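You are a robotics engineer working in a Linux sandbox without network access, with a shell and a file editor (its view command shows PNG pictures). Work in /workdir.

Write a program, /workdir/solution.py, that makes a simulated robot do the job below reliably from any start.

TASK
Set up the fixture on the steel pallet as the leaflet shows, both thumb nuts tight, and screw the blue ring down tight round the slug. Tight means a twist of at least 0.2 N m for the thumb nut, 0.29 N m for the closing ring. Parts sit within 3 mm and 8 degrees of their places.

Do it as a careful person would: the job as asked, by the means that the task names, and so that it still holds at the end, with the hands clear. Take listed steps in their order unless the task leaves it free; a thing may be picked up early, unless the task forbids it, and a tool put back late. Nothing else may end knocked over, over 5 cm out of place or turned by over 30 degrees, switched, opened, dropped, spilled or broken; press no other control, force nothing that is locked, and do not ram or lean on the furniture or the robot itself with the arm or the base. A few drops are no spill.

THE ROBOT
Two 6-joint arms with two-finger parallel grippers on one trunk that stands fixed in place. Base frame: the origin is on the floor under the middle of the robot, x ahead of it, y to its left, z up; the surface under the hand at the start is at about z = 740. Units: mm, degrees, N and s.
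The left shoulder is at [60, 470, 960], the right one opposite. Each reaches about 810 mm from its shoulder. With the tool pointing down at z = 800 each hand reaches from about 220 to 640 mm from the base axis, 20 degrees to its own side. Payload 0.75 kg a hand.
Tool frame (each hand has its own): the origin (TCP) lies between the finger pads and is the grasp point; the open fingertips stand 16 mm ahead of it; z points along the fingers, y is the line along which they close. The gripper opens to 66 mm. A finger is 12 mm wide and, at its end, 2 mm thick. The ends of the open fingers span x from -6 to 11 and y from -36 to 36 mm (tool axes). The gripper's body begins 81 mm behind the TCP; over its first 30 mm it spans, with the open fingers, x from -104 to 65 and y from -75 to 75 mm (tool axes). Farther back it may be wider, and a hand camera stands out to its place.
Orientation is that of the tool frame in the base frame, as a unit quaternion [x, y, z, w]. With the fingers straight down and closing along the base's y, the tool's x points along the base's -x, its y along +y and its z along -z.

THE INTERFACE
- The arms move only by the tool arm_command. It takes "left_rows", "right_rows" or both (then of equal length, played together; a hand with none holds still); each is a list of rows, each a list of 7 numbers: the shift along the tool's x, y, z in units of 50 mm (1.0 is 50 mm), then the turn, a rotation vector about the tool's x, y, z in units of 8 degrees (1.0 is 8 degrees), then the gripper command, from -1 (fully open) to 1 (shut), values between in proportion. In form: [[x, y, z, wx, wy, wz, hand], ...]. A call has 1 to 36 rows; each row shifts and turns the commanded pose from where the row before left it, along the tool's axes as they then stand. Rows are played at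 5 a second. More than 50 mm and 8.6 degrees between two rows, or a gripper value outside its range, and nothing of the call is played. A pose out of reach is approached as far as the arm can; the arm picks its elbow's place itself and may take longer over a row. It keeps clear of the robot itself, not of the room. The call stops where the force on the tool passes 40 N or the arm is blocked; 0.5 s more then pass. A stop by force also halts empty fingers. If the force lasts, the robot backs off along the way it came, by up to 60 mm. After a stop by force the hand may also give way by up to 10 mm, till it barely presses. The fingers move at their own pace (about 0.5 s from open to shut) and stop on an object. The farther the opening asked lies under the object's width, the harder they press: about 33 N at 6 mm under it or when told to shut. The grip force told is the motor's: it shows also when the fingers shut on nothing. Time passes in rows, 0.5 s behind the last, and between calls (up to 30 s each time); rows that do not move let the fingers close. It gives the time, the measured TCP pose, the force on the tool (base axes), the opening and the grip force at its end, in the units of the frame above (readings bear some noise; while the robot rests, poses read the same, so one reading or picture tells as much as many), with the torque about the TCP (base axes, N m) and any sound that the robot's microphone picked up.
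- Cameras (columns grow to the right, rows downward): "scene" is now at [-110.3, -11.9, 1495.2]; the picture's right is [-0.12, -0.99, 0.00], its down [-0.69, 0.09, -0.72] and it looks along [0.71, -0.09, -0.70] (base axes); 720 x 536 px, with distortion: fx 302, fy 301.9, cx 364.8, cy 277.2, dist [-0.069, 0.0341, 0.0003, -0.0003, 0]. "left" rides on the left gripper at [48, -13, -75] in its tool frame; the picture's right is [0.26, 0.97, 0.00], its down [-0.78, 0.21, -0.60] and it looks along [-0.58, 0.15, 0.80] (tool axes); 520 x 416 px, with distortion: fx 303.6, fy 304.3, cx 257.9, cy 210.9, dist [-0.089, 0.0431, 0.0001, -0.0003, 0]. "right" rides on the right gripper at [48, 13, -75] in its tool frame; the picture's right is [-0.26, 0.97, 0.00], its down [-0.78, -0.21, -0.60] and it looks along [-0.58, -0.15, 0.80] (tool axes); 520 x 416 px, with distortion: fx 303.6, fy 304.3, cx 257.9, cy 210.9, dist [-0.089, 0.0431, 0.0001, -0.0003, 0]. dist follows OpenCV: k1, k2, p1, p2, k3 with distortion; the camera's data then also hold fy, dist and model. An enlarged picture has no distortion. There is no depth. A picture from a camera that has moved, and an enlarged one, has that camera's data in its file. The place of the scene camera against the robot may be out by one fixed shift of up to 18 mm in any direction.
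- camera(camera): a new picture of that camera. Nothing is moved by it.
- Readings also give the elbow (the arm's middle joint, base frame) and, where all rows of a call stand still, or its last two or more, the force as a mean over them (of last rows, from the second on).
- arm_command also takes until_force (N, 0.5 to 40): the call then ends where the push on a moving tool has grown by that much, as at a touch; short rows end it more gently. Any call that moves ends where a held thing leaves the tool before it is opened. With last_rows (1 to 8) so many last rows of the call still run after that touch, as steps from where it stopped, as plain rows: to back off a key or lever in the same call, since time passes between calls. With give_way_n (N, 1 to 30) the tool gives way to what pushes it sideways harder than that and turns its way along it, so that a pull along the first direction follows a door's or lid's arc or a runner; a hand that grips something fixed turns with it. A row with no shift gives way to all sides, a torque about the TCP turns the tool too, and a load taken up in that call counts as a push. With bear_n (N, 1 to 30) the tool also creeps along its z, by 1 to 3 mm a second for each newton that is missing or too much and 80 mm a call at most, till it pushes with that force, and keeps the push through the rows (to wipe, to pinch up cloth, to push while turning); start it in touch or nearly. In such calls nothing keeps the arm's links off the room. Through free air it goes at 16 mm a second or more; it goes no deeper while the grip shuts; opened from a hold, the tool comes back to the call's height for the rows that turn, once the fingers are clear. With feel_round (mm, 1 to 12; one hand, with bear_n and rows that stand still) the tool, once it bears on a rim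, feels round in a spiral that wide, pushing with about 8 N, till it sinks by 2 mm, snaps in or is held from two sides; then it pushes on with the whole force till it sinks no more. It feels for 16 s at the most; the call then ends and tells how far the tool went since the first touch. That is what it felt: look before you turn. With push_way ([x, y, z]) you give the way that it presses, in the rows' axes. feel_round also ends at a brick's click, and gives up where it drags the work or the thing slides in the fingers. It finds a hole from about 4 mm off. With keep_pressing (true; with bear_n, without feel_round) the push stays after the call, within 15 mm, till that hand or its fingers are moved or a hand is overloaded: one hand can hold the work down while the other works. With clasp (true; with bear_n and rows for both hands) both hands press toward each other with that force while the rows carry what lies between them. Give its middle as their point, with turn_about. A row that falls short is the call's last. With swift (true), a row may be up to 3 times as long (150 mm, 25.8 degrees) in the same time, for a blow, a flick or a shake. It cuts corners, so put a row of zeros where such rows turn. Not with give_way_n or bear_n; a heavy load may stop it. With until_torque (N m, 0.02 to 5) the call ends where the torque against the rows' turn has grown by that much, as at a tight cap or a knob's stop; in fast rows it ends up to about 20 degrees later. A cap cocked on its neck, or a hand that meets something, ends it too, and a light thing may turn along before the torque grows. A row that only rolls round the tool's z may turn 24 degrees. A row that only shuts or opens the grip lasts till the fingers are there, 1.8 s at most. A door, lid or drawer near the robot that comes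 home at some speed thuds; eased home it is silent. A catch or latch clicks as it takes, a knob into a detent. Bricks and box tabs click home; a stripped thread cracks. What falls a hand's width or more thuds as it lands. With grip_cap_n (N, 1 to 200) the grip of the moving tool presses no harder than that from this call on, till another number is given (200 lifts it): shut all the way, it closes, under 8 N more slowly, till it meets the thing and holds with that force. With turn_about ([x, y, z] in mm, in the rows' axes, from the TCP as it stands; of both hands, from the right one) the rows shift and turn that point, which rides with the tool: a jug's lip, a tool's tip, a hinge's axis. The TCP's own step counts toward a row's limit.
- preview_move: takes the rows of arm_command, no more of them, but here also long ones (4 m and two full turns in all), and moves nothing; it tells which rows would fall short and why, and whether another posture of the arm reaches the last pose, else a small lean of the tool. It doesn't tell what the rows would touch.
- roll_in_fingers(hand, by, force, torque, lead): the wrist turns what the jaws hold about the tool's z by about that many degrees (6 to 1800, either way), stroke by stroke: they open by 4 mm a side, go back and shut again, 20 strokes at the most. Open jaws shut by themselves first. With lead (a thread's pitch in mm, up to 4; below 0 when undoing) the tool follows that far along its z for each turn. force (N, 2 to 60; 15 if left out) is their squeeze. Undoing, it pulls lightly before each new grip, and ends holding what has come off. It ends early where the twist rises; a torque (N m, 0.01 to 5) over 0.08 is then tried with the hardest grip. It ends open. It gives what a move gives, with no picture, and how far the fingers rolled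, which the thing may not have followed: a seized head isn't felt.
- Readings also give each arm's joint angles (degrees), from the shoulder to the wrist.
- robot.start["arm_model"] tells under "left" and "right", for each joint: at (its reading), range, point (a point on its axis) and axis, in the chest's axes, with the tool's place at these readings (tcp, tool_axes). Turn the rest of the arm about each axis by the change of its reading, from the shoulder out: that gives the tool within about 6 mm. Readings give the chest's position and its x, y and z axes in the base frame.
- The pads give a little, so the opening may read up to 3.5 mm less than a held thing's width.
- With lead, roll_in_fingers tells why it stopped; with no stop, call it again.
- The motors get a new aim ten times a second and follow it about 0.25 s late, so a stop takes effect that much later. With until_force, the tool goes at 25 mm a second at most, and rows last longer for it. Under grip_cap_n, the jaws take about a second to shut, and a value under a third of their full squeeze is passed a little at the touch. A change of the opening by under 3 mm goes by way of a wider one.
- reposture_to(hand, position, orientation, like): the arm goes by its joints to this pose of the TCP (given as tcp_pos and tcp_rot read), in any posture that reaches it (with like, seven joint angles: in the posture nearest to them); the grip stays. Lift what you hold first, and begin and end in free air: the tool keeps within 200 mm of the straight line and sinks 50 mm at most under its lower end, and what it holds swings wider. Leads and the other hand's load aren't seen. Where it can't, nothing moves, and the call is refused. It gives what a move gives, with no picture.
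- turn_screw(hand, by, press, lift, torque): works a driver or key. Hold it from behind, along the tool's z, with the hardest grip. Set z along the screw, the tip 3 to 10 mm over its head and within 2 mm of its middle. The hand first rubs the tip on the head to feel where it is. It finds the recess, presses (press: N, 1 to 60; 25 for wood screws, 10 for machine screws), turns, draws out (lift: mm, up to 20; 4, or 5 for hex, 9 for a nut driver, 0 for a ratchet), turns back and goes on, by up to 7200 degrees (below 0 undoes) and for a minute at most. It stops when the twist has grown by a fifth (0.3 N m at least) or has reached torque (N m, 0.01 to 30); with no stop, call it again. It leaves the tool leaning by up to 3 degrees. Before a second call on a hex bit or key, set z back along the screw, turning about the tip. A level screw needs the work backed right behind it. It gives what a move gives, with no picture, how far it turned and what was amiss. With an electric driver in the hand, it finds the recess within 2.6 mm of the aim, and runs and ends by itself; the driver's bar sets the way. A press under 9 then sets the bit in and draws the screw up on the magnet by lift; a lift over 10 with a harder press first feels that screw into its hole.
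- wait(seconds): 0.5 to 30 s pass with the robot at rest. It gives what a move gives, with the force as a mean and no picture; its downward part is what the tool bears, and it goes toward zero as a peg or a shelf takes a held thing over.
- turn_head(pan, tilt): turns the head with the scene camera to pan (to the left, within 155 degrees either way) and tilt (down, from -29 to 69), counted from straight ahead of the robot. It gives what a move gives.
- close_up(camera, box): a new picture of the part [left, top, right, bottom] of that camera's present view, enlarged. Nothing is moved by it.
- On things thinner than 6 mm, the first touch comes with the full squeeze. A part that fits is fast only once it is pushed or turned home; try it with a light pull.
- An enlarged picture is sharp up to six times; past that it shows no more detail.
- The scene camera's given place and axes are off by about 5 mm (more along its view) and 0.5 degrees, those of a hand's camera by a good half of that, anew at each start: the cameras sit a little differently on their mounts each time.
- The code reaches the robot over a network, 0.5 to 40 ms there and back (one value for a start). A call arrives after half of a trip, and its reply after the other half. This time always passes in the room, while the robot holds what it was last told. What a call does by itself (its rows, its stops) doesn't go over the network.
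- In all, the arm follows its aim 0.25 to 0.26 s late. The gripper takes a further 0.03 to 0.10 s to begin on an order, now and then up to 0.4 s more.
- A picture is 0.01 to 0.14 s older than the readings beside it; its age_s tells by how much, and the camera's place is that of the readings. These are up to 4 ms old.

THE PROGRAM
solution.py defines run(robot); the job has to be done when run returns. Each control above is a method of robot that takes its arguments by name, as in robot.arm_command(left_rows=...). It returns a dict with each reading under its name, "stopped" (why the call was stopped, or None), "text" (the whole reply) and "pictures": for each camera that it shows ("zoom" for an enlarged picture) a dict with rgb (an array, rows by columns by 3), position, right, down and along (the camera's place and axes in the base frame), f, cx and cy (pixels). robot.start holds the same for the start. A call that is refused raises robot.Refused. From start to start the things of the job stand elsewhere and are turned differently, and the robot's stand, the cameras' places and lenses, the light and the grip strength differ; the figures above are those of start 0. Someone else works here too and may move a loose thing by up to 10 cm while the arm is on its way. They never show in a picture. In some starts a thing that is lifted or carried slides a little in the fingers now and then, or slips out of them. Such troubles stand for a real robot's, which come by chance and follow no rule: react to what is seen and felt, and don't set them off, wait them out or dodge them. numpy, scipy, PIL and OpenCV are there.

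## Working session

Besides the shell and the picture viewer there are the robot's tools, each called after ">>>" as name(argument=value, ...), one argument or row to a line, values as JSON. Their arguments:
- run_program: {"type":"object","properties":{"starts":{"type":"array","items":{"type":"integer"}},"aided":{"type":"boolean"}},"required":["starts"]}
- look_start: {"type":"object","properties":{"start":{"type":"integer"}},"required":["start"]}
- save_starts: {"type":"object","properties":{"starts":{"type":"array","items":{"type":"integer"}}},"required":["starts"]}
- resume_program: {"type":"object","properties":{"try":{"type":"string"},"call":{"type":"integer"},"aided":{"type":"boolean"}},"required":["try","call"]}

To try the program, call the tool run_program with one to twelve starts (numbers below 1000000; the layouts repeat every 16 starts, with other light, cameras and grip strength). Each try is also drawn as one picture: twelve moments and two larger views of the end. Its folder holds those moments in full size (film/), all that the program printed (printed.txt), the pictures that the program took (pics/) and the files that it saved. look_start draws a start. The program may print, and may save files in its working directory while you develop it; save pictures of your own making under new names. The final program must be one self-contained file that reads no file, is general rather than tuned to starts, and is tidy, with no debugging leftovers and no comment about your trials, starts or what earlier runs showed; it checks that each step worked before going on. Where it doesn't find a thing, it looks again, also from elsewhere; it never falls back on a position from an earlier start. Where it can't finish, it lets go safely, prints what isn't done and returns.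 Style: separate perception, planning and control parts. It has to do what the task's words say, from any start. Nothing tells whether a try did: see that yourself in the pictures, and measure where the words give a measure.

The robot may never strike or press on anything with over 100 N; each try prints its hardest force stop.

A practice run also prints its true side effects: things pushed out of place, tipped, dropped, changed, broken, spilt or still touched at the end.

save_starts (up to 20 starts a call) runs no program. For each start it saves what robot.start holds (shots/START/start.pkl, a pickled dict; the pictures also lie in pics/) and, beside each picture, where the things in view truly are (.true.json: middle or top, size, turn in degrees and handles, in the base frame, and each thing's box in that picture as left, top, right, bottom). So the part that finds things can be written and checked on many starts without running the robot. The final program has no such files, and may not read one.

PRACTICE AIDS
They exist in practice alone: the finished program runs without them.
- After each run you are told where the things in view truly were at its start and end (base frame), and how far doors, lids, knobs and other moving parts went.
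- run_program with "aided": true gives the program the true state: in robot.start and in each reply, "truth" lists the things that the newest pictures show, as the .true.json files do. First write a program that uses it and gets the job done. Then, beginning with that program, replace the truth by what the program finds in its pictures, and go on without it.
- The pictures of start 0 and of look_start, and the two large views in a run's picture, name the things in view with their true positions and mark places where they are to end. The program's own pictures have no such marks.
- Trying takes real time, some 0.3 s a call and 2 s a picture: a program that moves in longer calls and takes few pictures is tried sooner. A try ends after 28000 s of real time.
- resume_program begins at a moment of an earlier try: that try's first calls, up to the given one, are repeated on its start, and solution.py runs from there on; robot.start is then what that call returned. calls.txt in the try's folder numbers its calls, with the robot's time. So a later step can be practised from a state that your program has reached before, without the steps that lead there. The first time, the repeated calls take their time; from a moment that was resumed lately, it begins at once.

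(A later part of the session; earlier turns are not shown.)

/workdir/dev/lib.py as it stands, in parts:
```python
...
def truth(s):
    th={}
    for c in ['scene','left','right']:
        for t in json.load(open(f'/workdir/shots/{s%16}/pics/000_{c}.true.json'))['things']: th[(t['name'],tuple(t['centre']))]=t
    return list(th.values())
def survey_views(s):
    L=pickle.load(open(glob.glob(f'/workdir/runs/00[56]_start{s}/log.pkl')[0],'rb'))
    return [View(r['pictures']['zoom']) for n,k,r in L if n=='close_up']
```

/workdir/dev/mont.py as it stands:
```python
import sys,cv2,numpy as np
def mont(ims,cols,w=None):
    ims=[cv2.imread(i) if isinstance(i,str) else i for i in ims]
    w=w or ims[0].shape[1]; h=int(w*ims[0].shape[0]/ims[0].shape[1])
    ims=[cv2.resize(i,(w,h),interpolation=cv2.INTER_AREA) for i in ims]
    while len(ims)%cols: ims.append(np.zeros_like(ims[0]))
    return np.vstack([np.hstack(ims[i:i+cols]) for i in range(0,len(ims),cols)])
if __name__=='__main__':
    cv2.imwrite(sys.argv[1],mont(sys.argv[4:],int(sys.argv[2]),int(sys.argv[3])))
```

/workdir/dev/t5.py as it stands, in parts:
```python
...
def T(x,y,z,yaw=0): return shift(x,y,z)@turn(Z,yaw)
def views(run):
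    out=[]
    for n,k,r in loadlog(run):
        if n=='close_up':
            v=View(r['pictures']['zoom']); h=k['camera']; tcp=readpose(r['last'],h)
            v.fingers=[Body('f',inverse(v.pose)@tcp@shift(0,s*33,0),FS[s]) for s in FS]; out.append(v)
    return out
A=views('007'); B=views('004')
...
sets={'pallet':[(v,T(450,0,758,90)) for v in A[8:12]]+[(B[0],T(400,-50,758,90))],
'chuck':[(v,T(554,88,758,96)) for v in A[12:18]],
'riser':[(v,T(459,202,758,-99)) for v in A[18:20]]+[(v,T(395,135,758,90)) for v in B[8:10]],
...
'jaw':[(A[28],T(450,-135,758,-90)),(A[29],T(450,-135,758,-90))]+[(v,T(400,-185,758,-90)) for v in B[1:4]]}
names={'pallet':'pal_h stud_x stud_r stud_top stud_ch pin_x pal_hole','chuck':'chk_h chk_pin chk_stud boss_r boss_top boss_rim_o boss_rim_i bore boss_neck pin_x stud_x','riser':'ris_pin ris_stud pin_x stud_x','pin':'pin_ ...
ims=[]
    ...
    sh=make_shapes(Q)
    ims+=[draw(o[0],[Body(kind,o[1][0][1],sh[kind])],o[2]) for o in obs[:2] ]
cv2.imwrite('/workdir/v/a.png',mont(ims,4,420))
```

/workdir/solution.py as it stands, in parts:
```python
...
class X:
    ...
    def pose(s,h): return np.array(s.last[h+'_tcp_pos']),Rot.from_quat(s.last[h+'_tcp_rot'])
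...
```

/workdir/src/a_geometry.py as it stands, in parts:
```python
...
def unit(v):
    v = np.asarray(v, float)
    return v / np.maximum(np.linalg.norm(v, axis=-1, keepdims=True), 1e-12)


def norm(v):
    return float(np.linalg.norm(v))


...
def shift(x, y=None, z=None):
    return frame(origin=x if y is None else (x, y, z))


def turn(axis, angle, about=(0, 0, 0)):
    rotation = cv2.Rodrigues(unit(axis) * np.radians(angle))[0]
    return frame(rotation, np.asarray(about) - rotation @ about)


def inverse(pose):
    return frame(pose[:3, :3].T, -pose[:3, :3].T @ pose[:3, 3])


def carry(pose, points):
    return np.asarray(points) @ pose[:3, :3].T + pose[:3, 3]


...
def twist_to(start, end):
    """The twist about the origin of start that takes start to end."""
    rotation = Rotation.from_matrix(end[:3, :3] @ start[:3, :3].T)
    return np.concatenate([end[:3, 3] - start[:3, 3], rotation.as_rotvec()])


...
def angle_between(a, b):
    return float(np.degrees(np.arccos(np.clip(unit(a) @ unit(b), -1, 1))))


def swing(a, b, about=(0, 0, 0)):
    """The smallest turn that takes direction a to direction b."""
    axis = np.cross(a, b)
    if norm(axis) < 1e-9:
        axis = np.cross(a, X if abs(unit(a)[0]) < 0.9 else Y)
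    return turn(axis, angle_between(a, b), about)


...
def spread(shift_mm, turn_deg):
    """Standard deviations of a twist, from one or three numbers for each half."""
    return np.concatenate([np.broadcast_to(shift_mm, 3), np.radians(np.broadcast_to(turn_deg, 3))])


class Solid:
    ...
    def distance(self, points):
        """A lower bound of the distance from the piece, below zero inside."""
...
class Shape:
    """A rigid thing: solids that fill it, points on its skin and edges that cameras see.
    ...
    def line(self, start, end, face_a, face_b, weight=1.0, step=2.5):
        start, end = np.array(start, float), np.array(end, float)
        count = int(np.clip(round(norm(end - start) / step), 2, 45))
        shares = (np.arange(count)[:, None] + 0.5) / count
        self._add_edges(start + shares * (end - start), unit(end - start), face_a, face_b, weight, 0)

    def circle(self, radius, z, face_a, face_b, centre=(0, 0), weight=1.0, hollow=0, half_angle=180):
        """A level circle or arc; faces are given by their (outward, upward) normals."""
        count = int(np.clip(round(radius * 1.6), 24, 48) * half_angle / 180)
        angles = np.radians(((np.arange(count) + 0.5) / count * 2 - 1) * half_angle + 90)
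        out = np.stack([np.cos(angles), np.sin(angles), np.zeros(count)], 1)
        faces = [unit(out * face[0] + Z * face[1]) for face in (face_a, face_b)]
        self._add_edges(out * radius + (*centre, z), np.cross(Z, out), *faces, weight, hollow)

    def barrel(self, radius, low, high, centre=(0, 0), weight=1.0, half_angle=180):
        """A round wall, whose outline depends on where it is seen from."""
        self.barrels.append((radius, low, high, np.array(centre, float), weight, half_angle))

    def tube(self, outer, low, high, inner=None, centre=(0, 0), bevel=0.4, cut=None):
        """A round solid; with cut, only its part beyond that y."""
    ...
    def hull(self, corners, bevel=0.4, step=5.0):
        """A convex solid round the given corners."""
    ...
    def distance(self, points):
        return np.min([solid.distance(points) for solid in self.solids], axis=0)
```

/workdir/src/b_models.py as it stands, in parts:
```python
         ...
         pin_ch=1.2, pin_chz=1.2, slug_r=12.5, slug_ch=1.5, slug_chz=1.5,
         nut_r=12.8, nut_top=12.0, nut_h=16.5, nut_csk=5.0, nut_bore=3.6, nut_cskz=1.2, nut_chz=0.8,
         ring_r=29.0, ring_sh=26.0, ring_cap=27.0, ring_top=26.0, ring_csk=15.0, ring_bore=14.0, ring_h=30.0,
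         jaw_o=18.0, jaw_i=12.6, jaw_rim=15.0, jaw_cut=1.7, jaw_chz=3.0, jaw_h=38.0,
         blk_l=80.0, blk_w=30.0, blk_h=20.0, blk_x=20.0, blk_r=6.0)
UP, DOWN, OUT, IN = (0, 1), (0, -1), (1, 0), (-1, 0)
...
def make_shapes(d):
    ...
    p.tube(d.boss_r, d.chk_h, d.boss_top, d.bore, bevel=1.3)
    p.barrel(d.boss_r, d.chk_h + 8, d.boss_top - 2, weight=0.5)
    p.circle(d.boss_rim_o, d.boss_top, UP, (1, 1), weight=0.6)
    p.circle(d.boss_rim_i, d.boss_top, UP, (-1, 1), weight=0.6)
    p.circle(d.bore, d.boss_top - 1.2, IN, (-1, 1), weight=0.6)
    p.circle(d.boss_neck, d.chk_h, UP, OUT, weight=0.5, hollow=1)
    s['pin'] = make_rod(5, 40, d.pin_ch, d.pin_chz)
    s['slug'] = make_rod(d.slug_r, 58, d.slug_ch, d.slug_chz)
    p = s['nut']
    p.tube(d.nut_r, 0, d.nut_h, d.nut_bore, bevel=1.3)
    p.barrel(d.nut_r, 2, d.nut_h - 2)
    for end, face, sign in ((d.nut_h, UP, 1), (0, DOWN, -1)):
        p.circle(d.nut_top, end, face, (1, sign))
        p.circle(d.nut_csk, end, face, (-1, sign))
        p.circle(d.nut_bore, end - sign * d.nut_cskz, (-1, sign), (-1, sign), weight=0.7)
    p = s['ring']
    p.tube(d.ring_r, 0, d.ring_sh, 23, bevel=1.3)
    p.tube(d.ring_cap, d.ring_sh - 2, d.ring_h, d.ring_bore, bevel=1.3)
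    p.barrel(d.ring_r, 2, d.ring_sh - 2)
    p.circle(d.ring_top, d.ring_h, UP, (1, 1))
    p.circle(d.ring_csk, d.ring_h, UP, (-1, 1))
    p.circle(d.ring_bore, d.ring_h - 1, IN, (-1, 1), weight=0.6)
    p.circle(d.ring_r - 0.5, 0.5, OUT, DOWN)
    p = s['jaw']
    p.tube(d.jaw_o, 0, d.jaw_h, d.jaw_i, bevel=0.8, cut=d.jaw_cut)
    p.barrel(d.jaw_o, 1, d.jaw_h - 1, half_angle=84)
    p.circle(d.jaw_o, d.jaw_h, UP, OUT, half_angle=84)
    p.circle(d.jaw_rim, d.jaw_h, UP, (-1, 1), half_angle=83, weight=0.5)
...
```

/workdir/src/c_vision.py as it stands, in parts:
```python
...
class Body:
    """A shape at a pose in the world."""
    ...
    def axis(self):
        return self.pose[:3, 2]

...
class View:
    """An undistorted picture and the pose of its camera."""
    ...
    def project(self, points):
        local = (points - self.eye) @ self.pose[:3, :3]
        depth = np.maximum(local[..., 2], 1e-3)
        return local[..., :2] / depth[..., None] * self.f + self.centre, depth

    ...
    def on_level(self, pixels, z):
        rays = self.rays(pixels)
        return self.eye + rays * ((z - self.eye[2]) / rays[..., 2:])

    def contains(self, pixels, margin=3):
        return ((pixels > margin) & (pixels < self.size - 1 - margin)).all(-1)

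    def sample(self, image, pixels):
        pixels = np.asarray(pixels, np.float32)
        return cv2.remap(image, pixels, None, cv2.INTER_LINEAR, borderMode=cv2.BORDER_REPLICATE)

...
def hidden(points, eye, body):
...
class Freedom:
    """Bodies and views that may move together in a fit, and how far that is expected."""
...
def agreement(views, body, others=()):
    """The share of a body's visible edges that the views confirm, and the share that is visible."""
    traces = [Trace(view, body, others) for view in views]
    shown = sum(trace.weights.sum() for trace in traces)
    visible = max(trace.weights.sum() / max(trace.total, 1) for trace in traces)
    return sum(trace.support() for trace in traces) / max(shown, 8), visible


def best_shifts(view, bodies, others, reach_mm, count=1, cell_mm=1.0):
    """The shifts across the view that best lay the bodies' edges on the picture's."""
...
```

View /workdir/v/a.png

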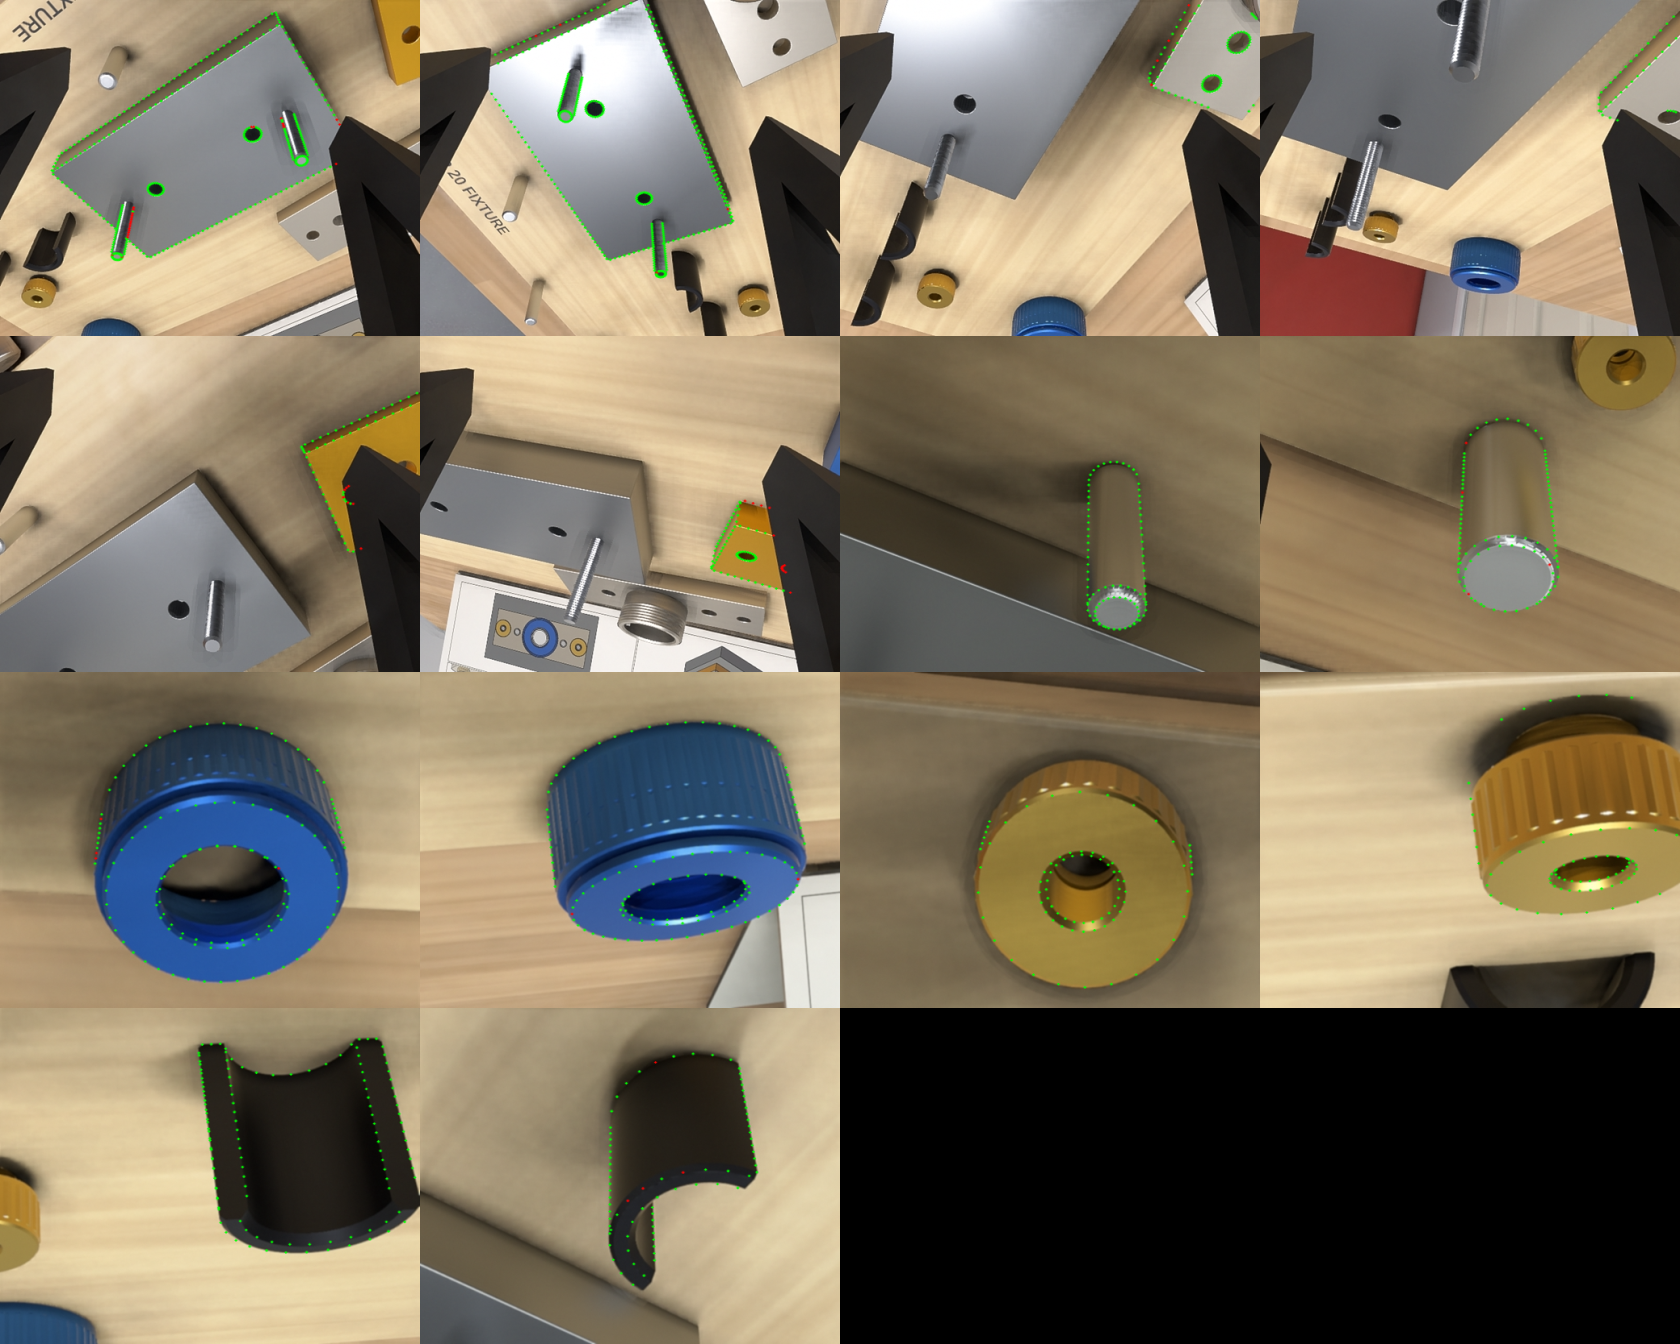

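```bash
cd /workdir/dev; python3 - <<'E'
import re
s=open('../src/b_models.py').read()
a=s.index("    p = s['nut']"); b=s.index("    p = s['ring']")
s=s[:a]+'''    p = s['nut']
    p.tube(d.nut_r, d.hub_h, d.nut_h, d.nut_bore, bevel=1.0)
    p.tube(d.hub_r, 0, d.hub_h + 2, d.nut_bore, bevel=1.0)
    p.barrel(d.nut_r, d.hub_h + 1, d.nut_h - 1.5)
    p.barrel(d.hub_r, 0.5, d.hub_h - 0.5, weight=0.5)
    p.circle(d.nut_top, d.nut_h, UP, (1, 1))
    p.circle(d.nut_r, d.hub_h + d.nut_chz, DOWN, OUT)
    p.circle(d.hub_r, 0.4, DOWN, OUT, weight=0.6)
    for end, face, sign in ((d.nut_h, UP, 1), (0, DOWN, -1)):
        p.circle(d.nut_csk, end, face, (-1, sign))
        p.circle(d.nut_bore, end - sign * d.nut_cskz, (-1, sign), (-1, sign), weight=0.7)
'''+s[b:]
s=s.replace("nut_bore=3.6, nut_cskz=1.2","hub_h=4.5, hub_r=8.5, nut_bore=4.25, nut_cskz=0.85").replace("jaw_i=12.6","jaw_i=12.9").replace("jaw_cut=1.7","jaw_cut=2.0")
open('../src/b_models.py','w').write(s)
s=open('t5.py').read()
s=s.replace("'chuck':[(v,T(554,88,758,96)) for v in A[12:18]]","'chuck':[(v,shift(541,228,775)@turn(X,-13)@T(0,0,-18,-93)) for v in B[10:14]]+[(A[19],T(554,88,758,96))]")
s=s.replace("nut_r nut_top nut_h nut_csk nut_bore nut_cskz","nut_top nut_h nut_csk nut_bore nut_cskz hub_h hub_r").replace("chk_h chk_pin","chk_h chk_pin").replace("obs[:2] ]","(obs[1::2]+obs[2:3] if kind=='chuck' else obs[1:2]) ]").replace("mont(ims,4,420)","mont(ims,2,640)")
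open('t5.py','w').write(s)
E
sed -i 's/nut_r=12.8, nut_top=12.0/nut_r=12.9, nut_top=12.2/' ../src/b_models.py; python3 t5.py chuck nut
```

```text
chuck 0.88 [-0.7  -1.14  1.39] | chuck 0.89 [-0.76 -1.24  1.35] | chuck 0.88 [-1.35 -3.06  1.07] | chuck 0.89 [-1.43 -2.9   1.06] | chuck 0.73 [-0.33  0.85  0.98] | 
chk_h=11.45(0.13)  chk_pin=5.43(0.02)  chk_stud=4.77(0.04)  boss_r=23.06(0.07)  boss_top=35.78(0.17)  boss_rim_o=21.92(0.05)  boss_rim_i=19.68(0.05)  bore=18.50(0.05)  boss_neck=22.73(0.08)  pin_x=38.14(0.05)  stud_x=62.21(0.07)
chk_h=11.43(0.14)  chk_pin=5.43(0.02)  chk_stud=4.78(0.04)  boss_r=23.01(0.08)  boss_top=35.72(0.18)  boss_rim_o=21.88(0.05)  boss_rim_i=19.67(0.12)  bore=18.46(0.05)  boss_neck=22.74(0.09)  pin_x=38.12(0.05)  stud_x=62.21(0.08)
nut 0.93 [ 1.24  2.61 -2.82] | nut 0.95 [-0.47 -0.16 -0.  ] | nut 0.94 [-1.44  1.47  2.4 ] | 
nut_top=12.30(0.07)  nut_h=16.90(0.22)  nut_csk=5.04(0.04)  nut_bore=4.32(0.05)  nut_cskz=0.92(0.07)  hub_h=4.84(0.20)  hub_r=7.95(0.22)
nut_top=12.25(0.08)  nut_h=16.95(0.23)  nut_csk=5.04(0.04)  nut_bore=4.29(0.05)  nut_cskz=0.89(0.08)  hub_h=4.89(0.22)  hub_r=7.95(0.24)
```

View /workdir/v/a.png

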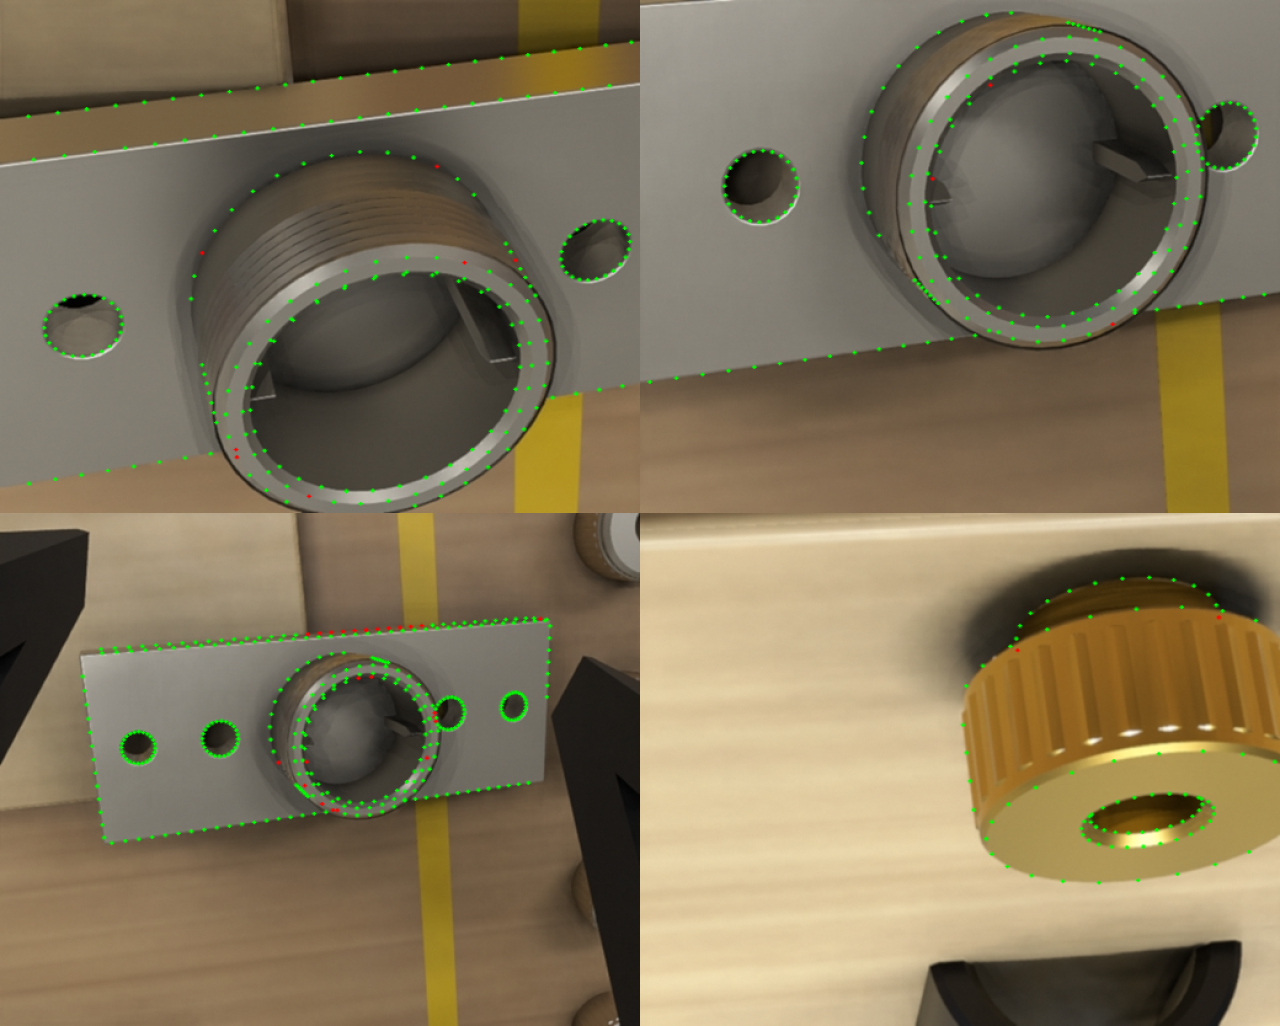

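```bash
cd /workdir
cat > src/b_models.py <<'E'


# The kit. A part's origin is the middle of its foot and its z points up; a jaw's origin lies
# on the axis of its bore, with its back toward y.
BENCH_Z, BOARD_THICKNESS = 740.0, 18.0
BOARD_Z = BENCH_Z + BOARD_THICKNESS
BOARD_SIZE = np.array([540.0, 300.0])
PALLET_TOP, STUD_TOP, STUD_X, PIN_X = 20.0, 68.6, 62.0, 38.0
RISER_TOP, FLANGE_TOP, BOSS_TOP = 14.0, 12.0, 36.0
HEIGHT = dict(pin=40.0, slug=58.0, nut=17.0, ring=30.0, jaw=38.0, riser=RISER_TOP, chuck=BOSS_TOP)
ROUND_KINDS = ('pin', 'slug', 'nut', 'ring')
UP, DOWN, OUT, IN = (0, 1), (0, -1), (1, 0), (-1, 0)


def drill(shape, z, holes, face=UP):
    for (x, radius), sign in itertools.product(holes, (-1, 1)):
        shape.circle(radius, z, face, face, centre=(sign * x, 0), weight=1.5)


def make_pallet():
    shape = Shape()
    shape.slab(169.8, 99.8, 0, PALLET_TOP)
    drill(shape, PALLET_TOP, [(PIN_X, 5.35)])
    for x in (-STUD_X, STUD_X):
        shape.tube(4.0, PALLET_TOP, STUD_TOP, centre=(x, 0), bevel=1.0)
        shape.barrel(3.85, PALLET_TOP + 1, STUD_TOP - 2, (x, 0), 0.6)
        shape.circle(3.0, STUD_TOP, UP, (1, 1), (x, 0), 0.6)
    return shape


def make_plate(thickness):
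    shape = Shape()
    shape.slab(149.7, 55.8, 0.2, thickness - 0.1)
    for z, face in ((thickness - 0.1, UP), (0.2, DOWN)):
        drill(shape, z, [(PIN_X, 5.43), (STUD_X, 4.78)], face)
    return shape


def make_chuck():
    shape = make_plate(FLANGE_TOP)
    shape.tube(23.0, FLANGE_TOP, BOSS_TOP, 18.5, bevel=1.3)
    shape.barrel(23.0, FLANGE_TOP + 8, BOSS_TOP - 2, weight=0.5)
    shape.circle(21.85, BOSS_TOP, UP, (1, 1), weight=0.8)
    shape.circle(19.65, BOSS_TOP, UP, (-1, 1), weight=0.6)
    shape.circle(18.45, BOSS_TOP - 1.2, IN, (-1, 1), weight=0.8)
    shape.circle(22.7, FLANGE_TOP, UP, OUT, weight=0.5, hollow=1)
    return shape


def make_rod(radius, length, chamfer, depth):
    shape = Shape()
    shape.tube(radius, 0, length, bevel=chamfer + 0.2)
    shape.barrel(radius, depth, length - depth, weight=0.7)
    for end, face, sign in ((length, UP, 1), (0, DOWN, -1)):
        shape.circle(radius - chamfer, end, face, (1, sign))
        shape.circle(radius, end - sign * depth, OUT, (1, sign), weight=0.7)
    return shape


def make_nut():
    shape = Shape()
    shape.tube(13.0, 5.0, 17.0, 4.3, bevel=1.0)
    shape.tube(8.0, 0.0, 7.0, 4.3, bevel=1.0)
    shape.barrel(12.9, 6.0, 15.5)
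    shape.barrel(8.0, 0.5, 4.5, weight=0.5)
    shape.circle(12.25, 17.0, UP, (1, 1))
    shape.circle(12.9, 5.7, DOWN, OUT)
    shape.circle(7.95, 0.4, DOWN, OUT, weight=0.7)
    for end, face, sign in ((17.0, UP, 1), (0.0, DOWN, -1)):
        shape.circle(5.04, end, face, (-1, sign))
        shape.circle(4.3, end - sign * 0.9, (-1, sign), (-1, sign), weight=0.7)
    return shape


def make_ring():
    shape = Shape()
    shape.tube(29.0, 0.0, 26.0, 23.3, bevel=1.3)
    shape.tube(27.0, 24.0, 30.0, 14.1, bevel=1.3)
    shape.barrel(29.0, 2.0, 24.0)
    shape.circle(25.85, 30.0, UP, (1, 1))
    shape.circle(14.8, 30.0, UP, (-1, 1))
    shape.circle(14.1, 29.0, IN, (-1, 1), weight=0.6)
    shape.circle(28.5, 0.5, OUT, DOWN)
    shape.circle(24.0, 0.0, DOWN, DOWN)
    return shape


def make_jaw():
    outer, inner, cut, top = 18.1, 12.95, 2.0, 37.7
    shape = Shape()
    shape.tube(outer, 0, 38.0, inner, bevel=0.8, cut=cut)
    shape.barrel(outer, 1, top - 1, half_angle=83)
    shape.circle(outer, top - 0.2, UP, OUT, half_angle=83)
    shape.circle(14.8, top, UP, (-1, 1), half_angle=82, weight=0.5)
    shape.circle(outer, 0.3, DOWN, OUT, half_angle=83)
    shape.circle(inner, 0.1, DOWN, IN, half_angle=81)
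    for sign in (-1, 1):
        far, near = (sign * np.sqrt(radius ** 2 - cut ** 2) for radius in (outer, inner))
        shape.line((far, cut, 1), (far, cut, top - 1), -Y, sign * X, step=2)
        shape.line((near, cut, 1), (near, cut, top - 3), -Y, -sign * X, 0.4, step=2)
        shape.line((near, cut, 0.1), (far, cut, 0.1), -Y, -Z, step=1.5)
    return shape


def make_board():
    shape = Shape()
    shape.slab(*BOARD_SIZE, -BOARD_THICKNESS, 0, 0.3, step=12)
    return shape


def make_holder():
    shape = Shape()
    shape.slab(80.0, 30.0, 0, 20.0)
    drill(shape, 20.0, [(20.0, 6.0)])
    return shape


def make_finger(side):
    """One finger in the tool's frame when the gripper is shut."""
    def section(z):
        back = 16.0 - z
        wide, inner, outer = 5.05 + 0.308 * back, 0.065 * back, 0.3 + 0.262 * back
        return [np.array([2.55 + a * (wide - c), side * b, z])
                for a in (1, -1) for b, c in ((inner, 0), (outer, 0.06 * back))]

    shape, tip, waist = Shape(), section(16.0), section(-24.0)
    shape.hull(tip + section(-40.0), bevel=1.0, step=3)
    shape.hull(section(-36.0) + [(x, side * y, z) for x in (-27, 32) for y in (4, 25) for z in (-48, -81)], step=8)
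    shape.line(tip[0], waist[0], -side * Y, unit((1, 0, 0.3)), step=1.5)
    shape.line(tip[2], waist[2], -side * Y, unit((-1, 0, 0.3)), step=1.5)
    shape.line(tip[1], waist[1], unit((0, side, 0.3)), unit((1, 0, 0.3)), step=1.5)
    shape.line(tip[0], tip[2], -side * Y, Z, 2.0, step=1.0)
    return shape


def make_palm():
    """The gripper's body with its cameras."""
    shape = Shape()
    shape.box((-28, -92, -125), (40, 92, -81), 12)
    shape.box((-110, -30, -175), (30, 30, -102), 12)
    shape.box((46, -30, -105), (70, 30, -68), 8)
    return shape


SHAPES = dict(pallet=make_pallet(), riser=make_plate(RISER_TOP), chuck=make_chuck(), nut=make_nut(),
              pin=make_rod(5.0, 40.0, 1.25, 1.4), slug=make_rod(12.5, 58.0, 1.4, 1.7), ring=make_ring(),
              jaw=make_jaw(), board=make_board(), holder=make_holder(), palm=make_palm())
FINGERS = {side: make_finger(side) for side in (-1, 1)}
E
cat > src/d_survey.py <<'E'


def stitch(views, f):
    """One picture from several that were taken from the same place."""
    corners = np.vstack([(np.array([(4, 4), view.size - 5]) - view.centre) / view.f * f for view in views])
    low, high = corners.min(0), corners.max(0)
    grid = np.stack(np.meshgrid(*(np.arange(a, b) for a, b in zip(low, high))), -1)
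    total, weights = np.zeros(grid.shape[:2] + (3,), np.float32), np.zeros(grid.shape[:2], np.float32)
    for view in views:
        pixels = grid / f * view.f + view.centre
        weight = np.minimum(pixels, view.size - 1 - pixels).min(-1).clip(0, 12).astype(np.float32)
        colours = view.sample(cv2.GaussianBlur(view.rgb, (0, 0), 0.4 * view.f / f), pixels).astype(np.float32)
        shared = (weight > 0) & (weights > 0)
        if shared.any():
            colours *= np.median((total[shared] / weights[shared, None] + 1) / (colours[shared] + 1))
        total += colours * weight[..., None]
        weights += weight
    right, down, along = views[0].pose[:3, :3].T
    return View(dict(rgb=(total / weights.clip(1e-3)[..., None]).clip(0, 255).astype(np.uint8), f=f,
                     cx=-low[0], cy=-low[1], right=right, down=down, along=along, position=views[0].eye))


def colour_maps(view, wood):
    """How well each pixel has each colour of the kit, given the colour of the wood in that light."""
    rgb = np.log((cv2.GaussianBlur(view.rgb, (0, 0), 0.8).astype(np.float32) + 4) / (wood + 4).astype(np.float32))
    light, cool, red = rgb.mean(2), rgb[..., 2] - rgb[..., 0], rgb[..., 0] - rgb[..., 1]

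    def ramp(values, zero, one):
        return ((values - zero) / (one - zero)).clip(0, 1)

    return dict(blue=ramp(cool, 0.75, 1.1) * ramp(light, -2.4, -1.9),
                gold=ramp(cool, -0.3, -0.55) * ramp(light, -2.2, -1.7),
                black=ramp(light, -0.9, -1.3) * ramp(cool, 1.1, 0.8) * ramp(cool, -0.8, -0.5),
                steel=ramp(cool, 0.08, 0.2) * ramp(cool, 0.95, 0.7) * ramp(light, -1.3, -0.9) * ramp(red, 0.1, 0.04))


COLOUR = dict(pallet='steel', holder='blue', riser='gold', chuck='steel', ring='blue', slug='steel',
              jaw='black', nut='gold', pin='steel')


def face_points(view, body, others):
    """Pixels of the body's skin that should show its own colour; bare metal shows it facing up."""
    skin = body.skin
    if COLOUR[body.kind] == 'steel':
        skin = skin[body.distance(skin + 2.5 * Z) > 2.0]
    skin = skin[::max(1, len(skin) // 120)]
    skin = skin + 0.12 * (skin.mean(0) - skin) * (body.kind not in ('jaw', 'ring'))
    for other in others:
        if other is not body and len(skin):
            skin = skin[~hidden(skin, view.eye, other)]
    return view.project(skin)[0]


def colour_share(view, colours, body, others):
    pixels = face_points(view, body, others)
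    pixels = pixels[view.contains(pixels)]
    return float(view.sample(colours[COLOUR[body.kind]], pixels[None]).mean()) if len(pixels) > 2 else 0.0


def stances(kind, level):
    """Ways that a part may rest, as turns about its middle: the plain ones first, then the odd ones."""
    if kind in ROUND_KINDS:
        rod = kind in ('pin', 'slug')
        tilts = ((0,), (90,), (70,)) if rod else ((0,), (18, 34, 48, 180), (65, 90, 115, 135, 155))
        steps = {0: 1, 180: 1, 90: 18 if rod else 24}
        yaws = lambda tilt: np.linspace(0, 180 if rod and tilt == 90 else 360, steps.get(tilt, 16), endpoint=False)
        return [turn(Z, yaw) @ turn(Y, tilt) for tilt in tilts[level] for yaw in yaws(tilt)]
    if kind == 'jaw':
        tilts = ([turn(X, 0)], [turn(X, 90), turn(X, -90)],
                 [turn(X, 180)] + [turn(X, -90) @ turn(Z, roll) for roll in (-35, 35)])[level]
        return [turn(Z, yaw) @ tilt for tilt in tilts for yaw in range(0, 360, 15)]
    tilts = ([turn(X, 0)], [turn(axis, sign * angle) for axis, angle in ((Y, 12), (X, 22)) for sign in (-1, 1)],
             [turn(X, 90), turn(X, -90), turn(X, 38), turn(X, -38), turn(X, 160), turn(X, -160)])[level]
    return [turn(Z, yaw) @ tilt for tilt in tilts for yaw in range(0, 180, 5)]


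def rest_height(body, grounds):
    """How far a body is above where it would first touch the bench or one of the level grounds."""
    skin = body.skin
    floor = np.full(len(skin), BENCH_Z)
    for ground in grounds:
        local = carry(inverse(ground.pose), skin)
        slab = ground.shape.solids[0]
        top = slab.offsets[slab.normals[:, 2].argmax()]
        local[:, 2] = top - 3
        floor = np.where(slab.distance(local) < -0.8, np.maximum(floor, ground.pose[2, 3] + top), floor)
    return float((skin[:, 2] - floor).min())


def lay_down(body, eye, grounds):
    """Slides a body along the line of sight to where it first comes to rest."""
    way = unit(body.middle - eye)
    way = way / -way[2]
    start = shift(-way * (BOARD_Z + 50 - body.skin[:, 2].min())) @ body.pose
    high, low = 0.0, 50 + BOARD_THICKNESS
    for _ in range(8):
        middle = (high + low) / 2
        high, low = (middle, low) if rest_height(body.at(shift(way * middle) @ start), grounds) > 0 else (high, middle)
    return body.at(shift(way * high) @ start)


def overlap(body, others):
    """How deep a body lies in any of the others."""
    skin = body.skin
    near = [other for other in others if other is not body
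            and norm(other.middle - body.middle) < other.shape.radius + body.shape.radius]
    return max([0.0] + [-min(other.distance(skin).min(), body.distance(other.skin).min()) for other in near])


def stand_square(body, grounds):
    """The body set flat on its ground, if it nearly is so; else None."""
    axes = np.vstack([body.pose[:3, :3].T, -body.pose[:3, :3].T])
    upmost = axes[axes[:, 2].argmax()]
    if body.kind in ROUND_KINDS and abs(body.axis[2]) < 0.7:
        upmost = Z - body.axis * body.axis[2]
    if angle_between(upmost, Z) > (4 if body.kind in ('riser', 'chuck') else 10):
        return None
    square = body.at(swing(upmost, Z, body.middle) @ body.pose)
    levels = [BENCH_Z] + [ground.pose[2, 3] + ground.shape.solids[0].offsets[ground.shape.solids[0].normals[:, 2].argmax()]
                          for ground in grounds]
    return square, levels


class Finder:
    """Looks for parts in one view of the bench."""

    def __init__(self, view, wood, grounds, region):
        self.view, self.grounds, self.region = view, grounds, region
        self.colours = colour_maps(view, wood)

    def spots(self, kind, known, count):
        """Pixels round which the part's colour gathers and no known thing accounts for it."""
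        view, shape = self.view, SHAPES[kind]
        free = np.ones(view.rgb.shape[:2], np.uint8)
        for body in known:
            if COLOUR.get(body.kind, 'steel') == COLOUR[kind] and body.kind != 'board':
                for solid in body.shape.solids:
                    skin = body.shape.skin[solid.distance(body.shape.skin) < 0.5]
                    pixels = view.project(carry(body.pose, skin))[0].clip(-5000, 5000)
                    cv2.fillConvexPoly(free, cv2.convexHull(pixels.round().astype(np.int32)), 0)
        colour = self.colours[COLOUR[kind]] * cv2.erode(free, np.ones((3, 3)))
        scale = view.f / norm(view.on_level(view.size / 2, BOARD_Z) - view.eye)
        size = dict(pin=2.5, slug=7, nut=7, jaw=11, ring=16, holder=16).get(kind, 24) * scale
        mass = cv2.GaussianBlur(colour, (0, 0), size)
        mass = mass - 0.8 * cv2.GaussianBlur(colour, (0, 0), 2.5 * size) * (shape.radius < 36)
        rows, columns = np.nonzero((mass >= cv2.dilate(mass, np.ones((int(2 * size) + 1,) * 2))) & (mass > 0.06))
        pixels = np.stack([columns, rows], 1)[np.argsort(-mass[rows, columns])]
        return [pixel for pixel in pixels if self.region(view.on_level(pixel, BOARD_Z + 10))][:count]

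    def guesses(self, kind, spot, level, known):
        """Rough poses of a part near a pixel, with their scores."""
        view, shape = self.view, SHAPES[kind]
        point = view.on_level(spot, BOARD_Z + 10)
        near = [body for body in known if body.kind in ('board', 'leaflet')
                or norm(body.middle - point) < body.shape.radius + shape.radius + 60]
        result = []
        for stance in stances(kind, level):
            anchor = Z * HEIGHT[kind] if kind in ('pin', 'slug') and level == 0 else shape.middle
            body = Body(kind, shift(point) @ stance @ shift(-anchor))
            way = unit(point - view.eye)
            body.pose = shift(way / way[2] * (BOARD_Z + 2 - body.skin[:, 2].min())) @ body.pose
            for score, move in best_shifts(view, [body], [], 6 + 0.3 * shape.radius, 2, 0.5 + shape.radius / 45):
                result.append((score, body.at(shift(move) @ body.pose)))
        result.sort(key=lambda entry: -entry[0])
        result = [(score * (0.3 + colour_share(view, self.colours, body, near)), body) for score, body in result[:24]]
        return sorted(result, key=lambda entry: -entry[0])[:2 if level == 0 else 5]

    def refine(self, body, level, known):
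        """Fits a rough pose, keeping the part on its ground, and scores it."""
        view = self.view
        tilt = 0.05 if level == 0 else 8
        for rounds in (WIDE[:3], FINE):
            body = lay_down(body, view.eye, self.grounds)
            fit([view], [body], [Freedom([body], body.middle, spread((6, 6, 1.5), (tilt, tilt, 8)))], known, rounds)
        share, visible = agreement([view], body, known)
        colour = colour_share(view, self.colours, body, known)
        sound = overlap(body, known) < 3.5 and abs(rest_height(body, self.grounds)) < 6
        return share * min(1.0, 0.2 + colour / 0.6) * min(1.0, 0.5 + visible) * sound, body

    def find(self, kind, known, sure=0.72):
        """The likeliest pose of a part of this kind that is not among the known things."""
        best = (0.0, None)
        spots = self.spots(kind, known, 14 if kind == 'pin' else 5)
        for level in range(3):
            guesses = [guess for spot in spots for guess in self.guesses(kind, spot, level, known)]
            for _, body in sorted(guesses, key=lambda entry: -entry[0])[:10]:
                score, body = self.refine(body, level, known)
                if score - 0.03 * level > best[0]:
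                    best = (score - 0.03 * level, body)
            if best[0] > sure:
                break
        return best
E
cat > dev/t6.py <<'E'
from lib import *
N={'steel pallet':'pallet','fixture kit board':'board','dowel pin':'pin','riser plate':'riser','chuck body':'chuck','soft jaw':'jaw','slim aluminium slug':'slug','thumb nut':'nut','closing ring':'ring'}
rows=[];ims=[]
for s in range(16):
    t0=time.time(); V=survey_views(s); v=stitch(V,1250); th=truth(s)
    c=[t for t in th if t['name']=='steel pallet'][0]['centre']
    pal=Body('pallet',shift(c[0],c[1],758)@turn(Z,90)); board=Body('board',shift(c[0]+10,c[1],758)@turn(Z,90)); T0=v.pose.copy()
    v.pose=shift(-best_shifts(v,[pal],[],35,cell_mm=2)[0][1])@v.pose
    hold=Body('holder',shift(c[0]-85,c[1]+205,758)@turn(Z,90))
    fit([v],[pal,board],[Freedom([v],pal.middle,spread(15,.7))],[pal,board],((4,4),)*2+WIDE)
    hold.pose=shift(best_shifts(v,[hold],[],25,cell_mm=1.5)[0][1])@hold.pose; hold=lay_down(hold,v.eye,[board])
    fit([v],[hold],[Freedom([hold],hold.middle,spread((5,5,.01),(.01,.01,3)))])
    g=carry(board.pose,np.stack(np.meshgrid(np.linspace(-250,250,30),np.linspace(-130,130,20),[0]),-1).reshape(-1,3))
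    wood=np.median(v.sample(v.rgb,v.project(g)[0][None])[0],0)
    tw=twist_to(T0,v.pose); print(s,tw[:3],np.degrees(tw[3:]),[round(agreement([v],b,[pal,board])[0],2) for b in (pal,board,hold)],hold.middle-pal.middle,wood,round(time.time()-t0,1))
    C=colour_maps(v,wood)
    if s in (0,5,8,13): ims.append((255*np.stack([C['blue']+C['steel']*.6,C['gold']*.8+C['steel']*.6,C['gold']+C['black']+C['steel']*.6],-1).clip(0,1)).astype(np.uint8))
    pickle.dump((v.pose,wood,pal.pose,board.pose,hold.pose),open(f'/tmp/cal{s}.pkl','wb'))
cv2.imwrite('/workdir/v/a.png',mont(ims,2,800))
E
cd dev; python3 t6.py
```

```text
0 [-11.98   8.44   8.47] [0.34 0.3  0.11] [np.float64(0.74), np.float64(0.5), np.float64(0.38)] [-90.57 200.13 -24.24] [170. 148. 109.] 0.8
1 [ 1.69 13.69 16.31] [-0.6   0.39 -0.45] [np.float64(0.84), np.float64(0.51), np.float64(0.38)] [-89.04 198.07 -24.24] [182. 158. 126.] 0.5
2 [-6.3  -0.07 -0.78] [-0.23 -0.41  0.22] [np.float64(0.67), np.float64(0.47), np.float64(0.39)] [-90.12 199.7  -24.24] [202. 181. 144.] 0.4
3 [9.92 2.92 7.82] [-0.31  0.49 -0.12] [np.float64(0.84), np.float64(0.47), np.float64(0.4)] [-89.11 200.39 -24.24] [173. 147. 108.] 0.5
4 [  9.26 -10.6   27.08] [0.06 0.72 0.05] [np.float64(0.81), np.float64(0.54), np.float64(0.36)] [-90.07 200.27 -24.24] [161. 135.  98.] 0.5
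5 [ 11.56 -14.27  17.33] [ 0.52  0.96 -0.21] [np.float64(0.83), np.float64(0.67), np.float64(0.41)] [-89.2  199.95 -24.24] [142. 119.  91.] 0.4
6 [17.79 -1.08  9.53] [-0.24  0.58  0.18] [np.float64(0.81), np.float64(0.41), np.float64(0.4)] [-90.25 197.5  -24.24] [203.  171.5 127. ] 0.5
7 [2.13 4.34 0.07] [-0.78 -0.5  -0.15] [np.float64(0.67), np.float64(0.58), np.float64(0.39)] [-90.38 200.22 -24.24] [188.  163.5 122. ] 0.6
8 [10.29  8.48  3.14] [-0.72  0.38 -0.62] [np.float64(0.78), np.float64(0.46), np.float64(0.4)] [-90.29 199.44 -24.24] [217. 184. 129.] 0.5
9 [11.67  9.77  9.58] [-0.67  0.99 -0.52] [np.float64(0.86), np.float64(0.61), np.float64(0.39)] [-89.05 199.68 -24.24] [207. 174. 121.] 0.5
10 [-18.93  -0.39  10.88] [-0.25 -0.07  0.16] [np.float64(0.73), np.float64(0.53), np.float64(0.36)] [-90.09 197.27 -24.24] [161.5 142.  111. ] 0.5
11 [-22.98  -0.29   5.13] [-0.08  0.02 -0.21] [np.float64(0.68), np.float64(0.54), np.float64(0.4)] [-90.3  199.33 -24.24] [161. 141. 111.] 0.5
12 [-15.09   6.48   6.05] [-0.43 -0.04  0.15] [np.float64(0.68), np.float64(0.54), np.float64(0.41)] [-90.54 200.15 -24.24] [164.  144.5 108. ] 0.6
13 [-4.23 -1.67  0.62] [-0.38 -0.44  0.31] [np.float64(0.72), np.float64(0.47), np.float64(0.36)] [-89.92 199.29 -24.24] [172. 144. 106.] 0.5
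14 [12.51 13.01  6.62] [-0.75  0.9  -0.36] [np.float64(0.84), np.float64(0.59), np.float64(0.38)] [-89.03 199.46 -24.24] [178. 152. 111.] 0.6
15 [16.02  5.73  9.14] [-0.66  1.08 -0.17] [np.float64(0.84), np.float64(0.65), np.float64(0.39)] [-89.08 199.14 -24.24] [161.  148.5 114. ] 0.7
```

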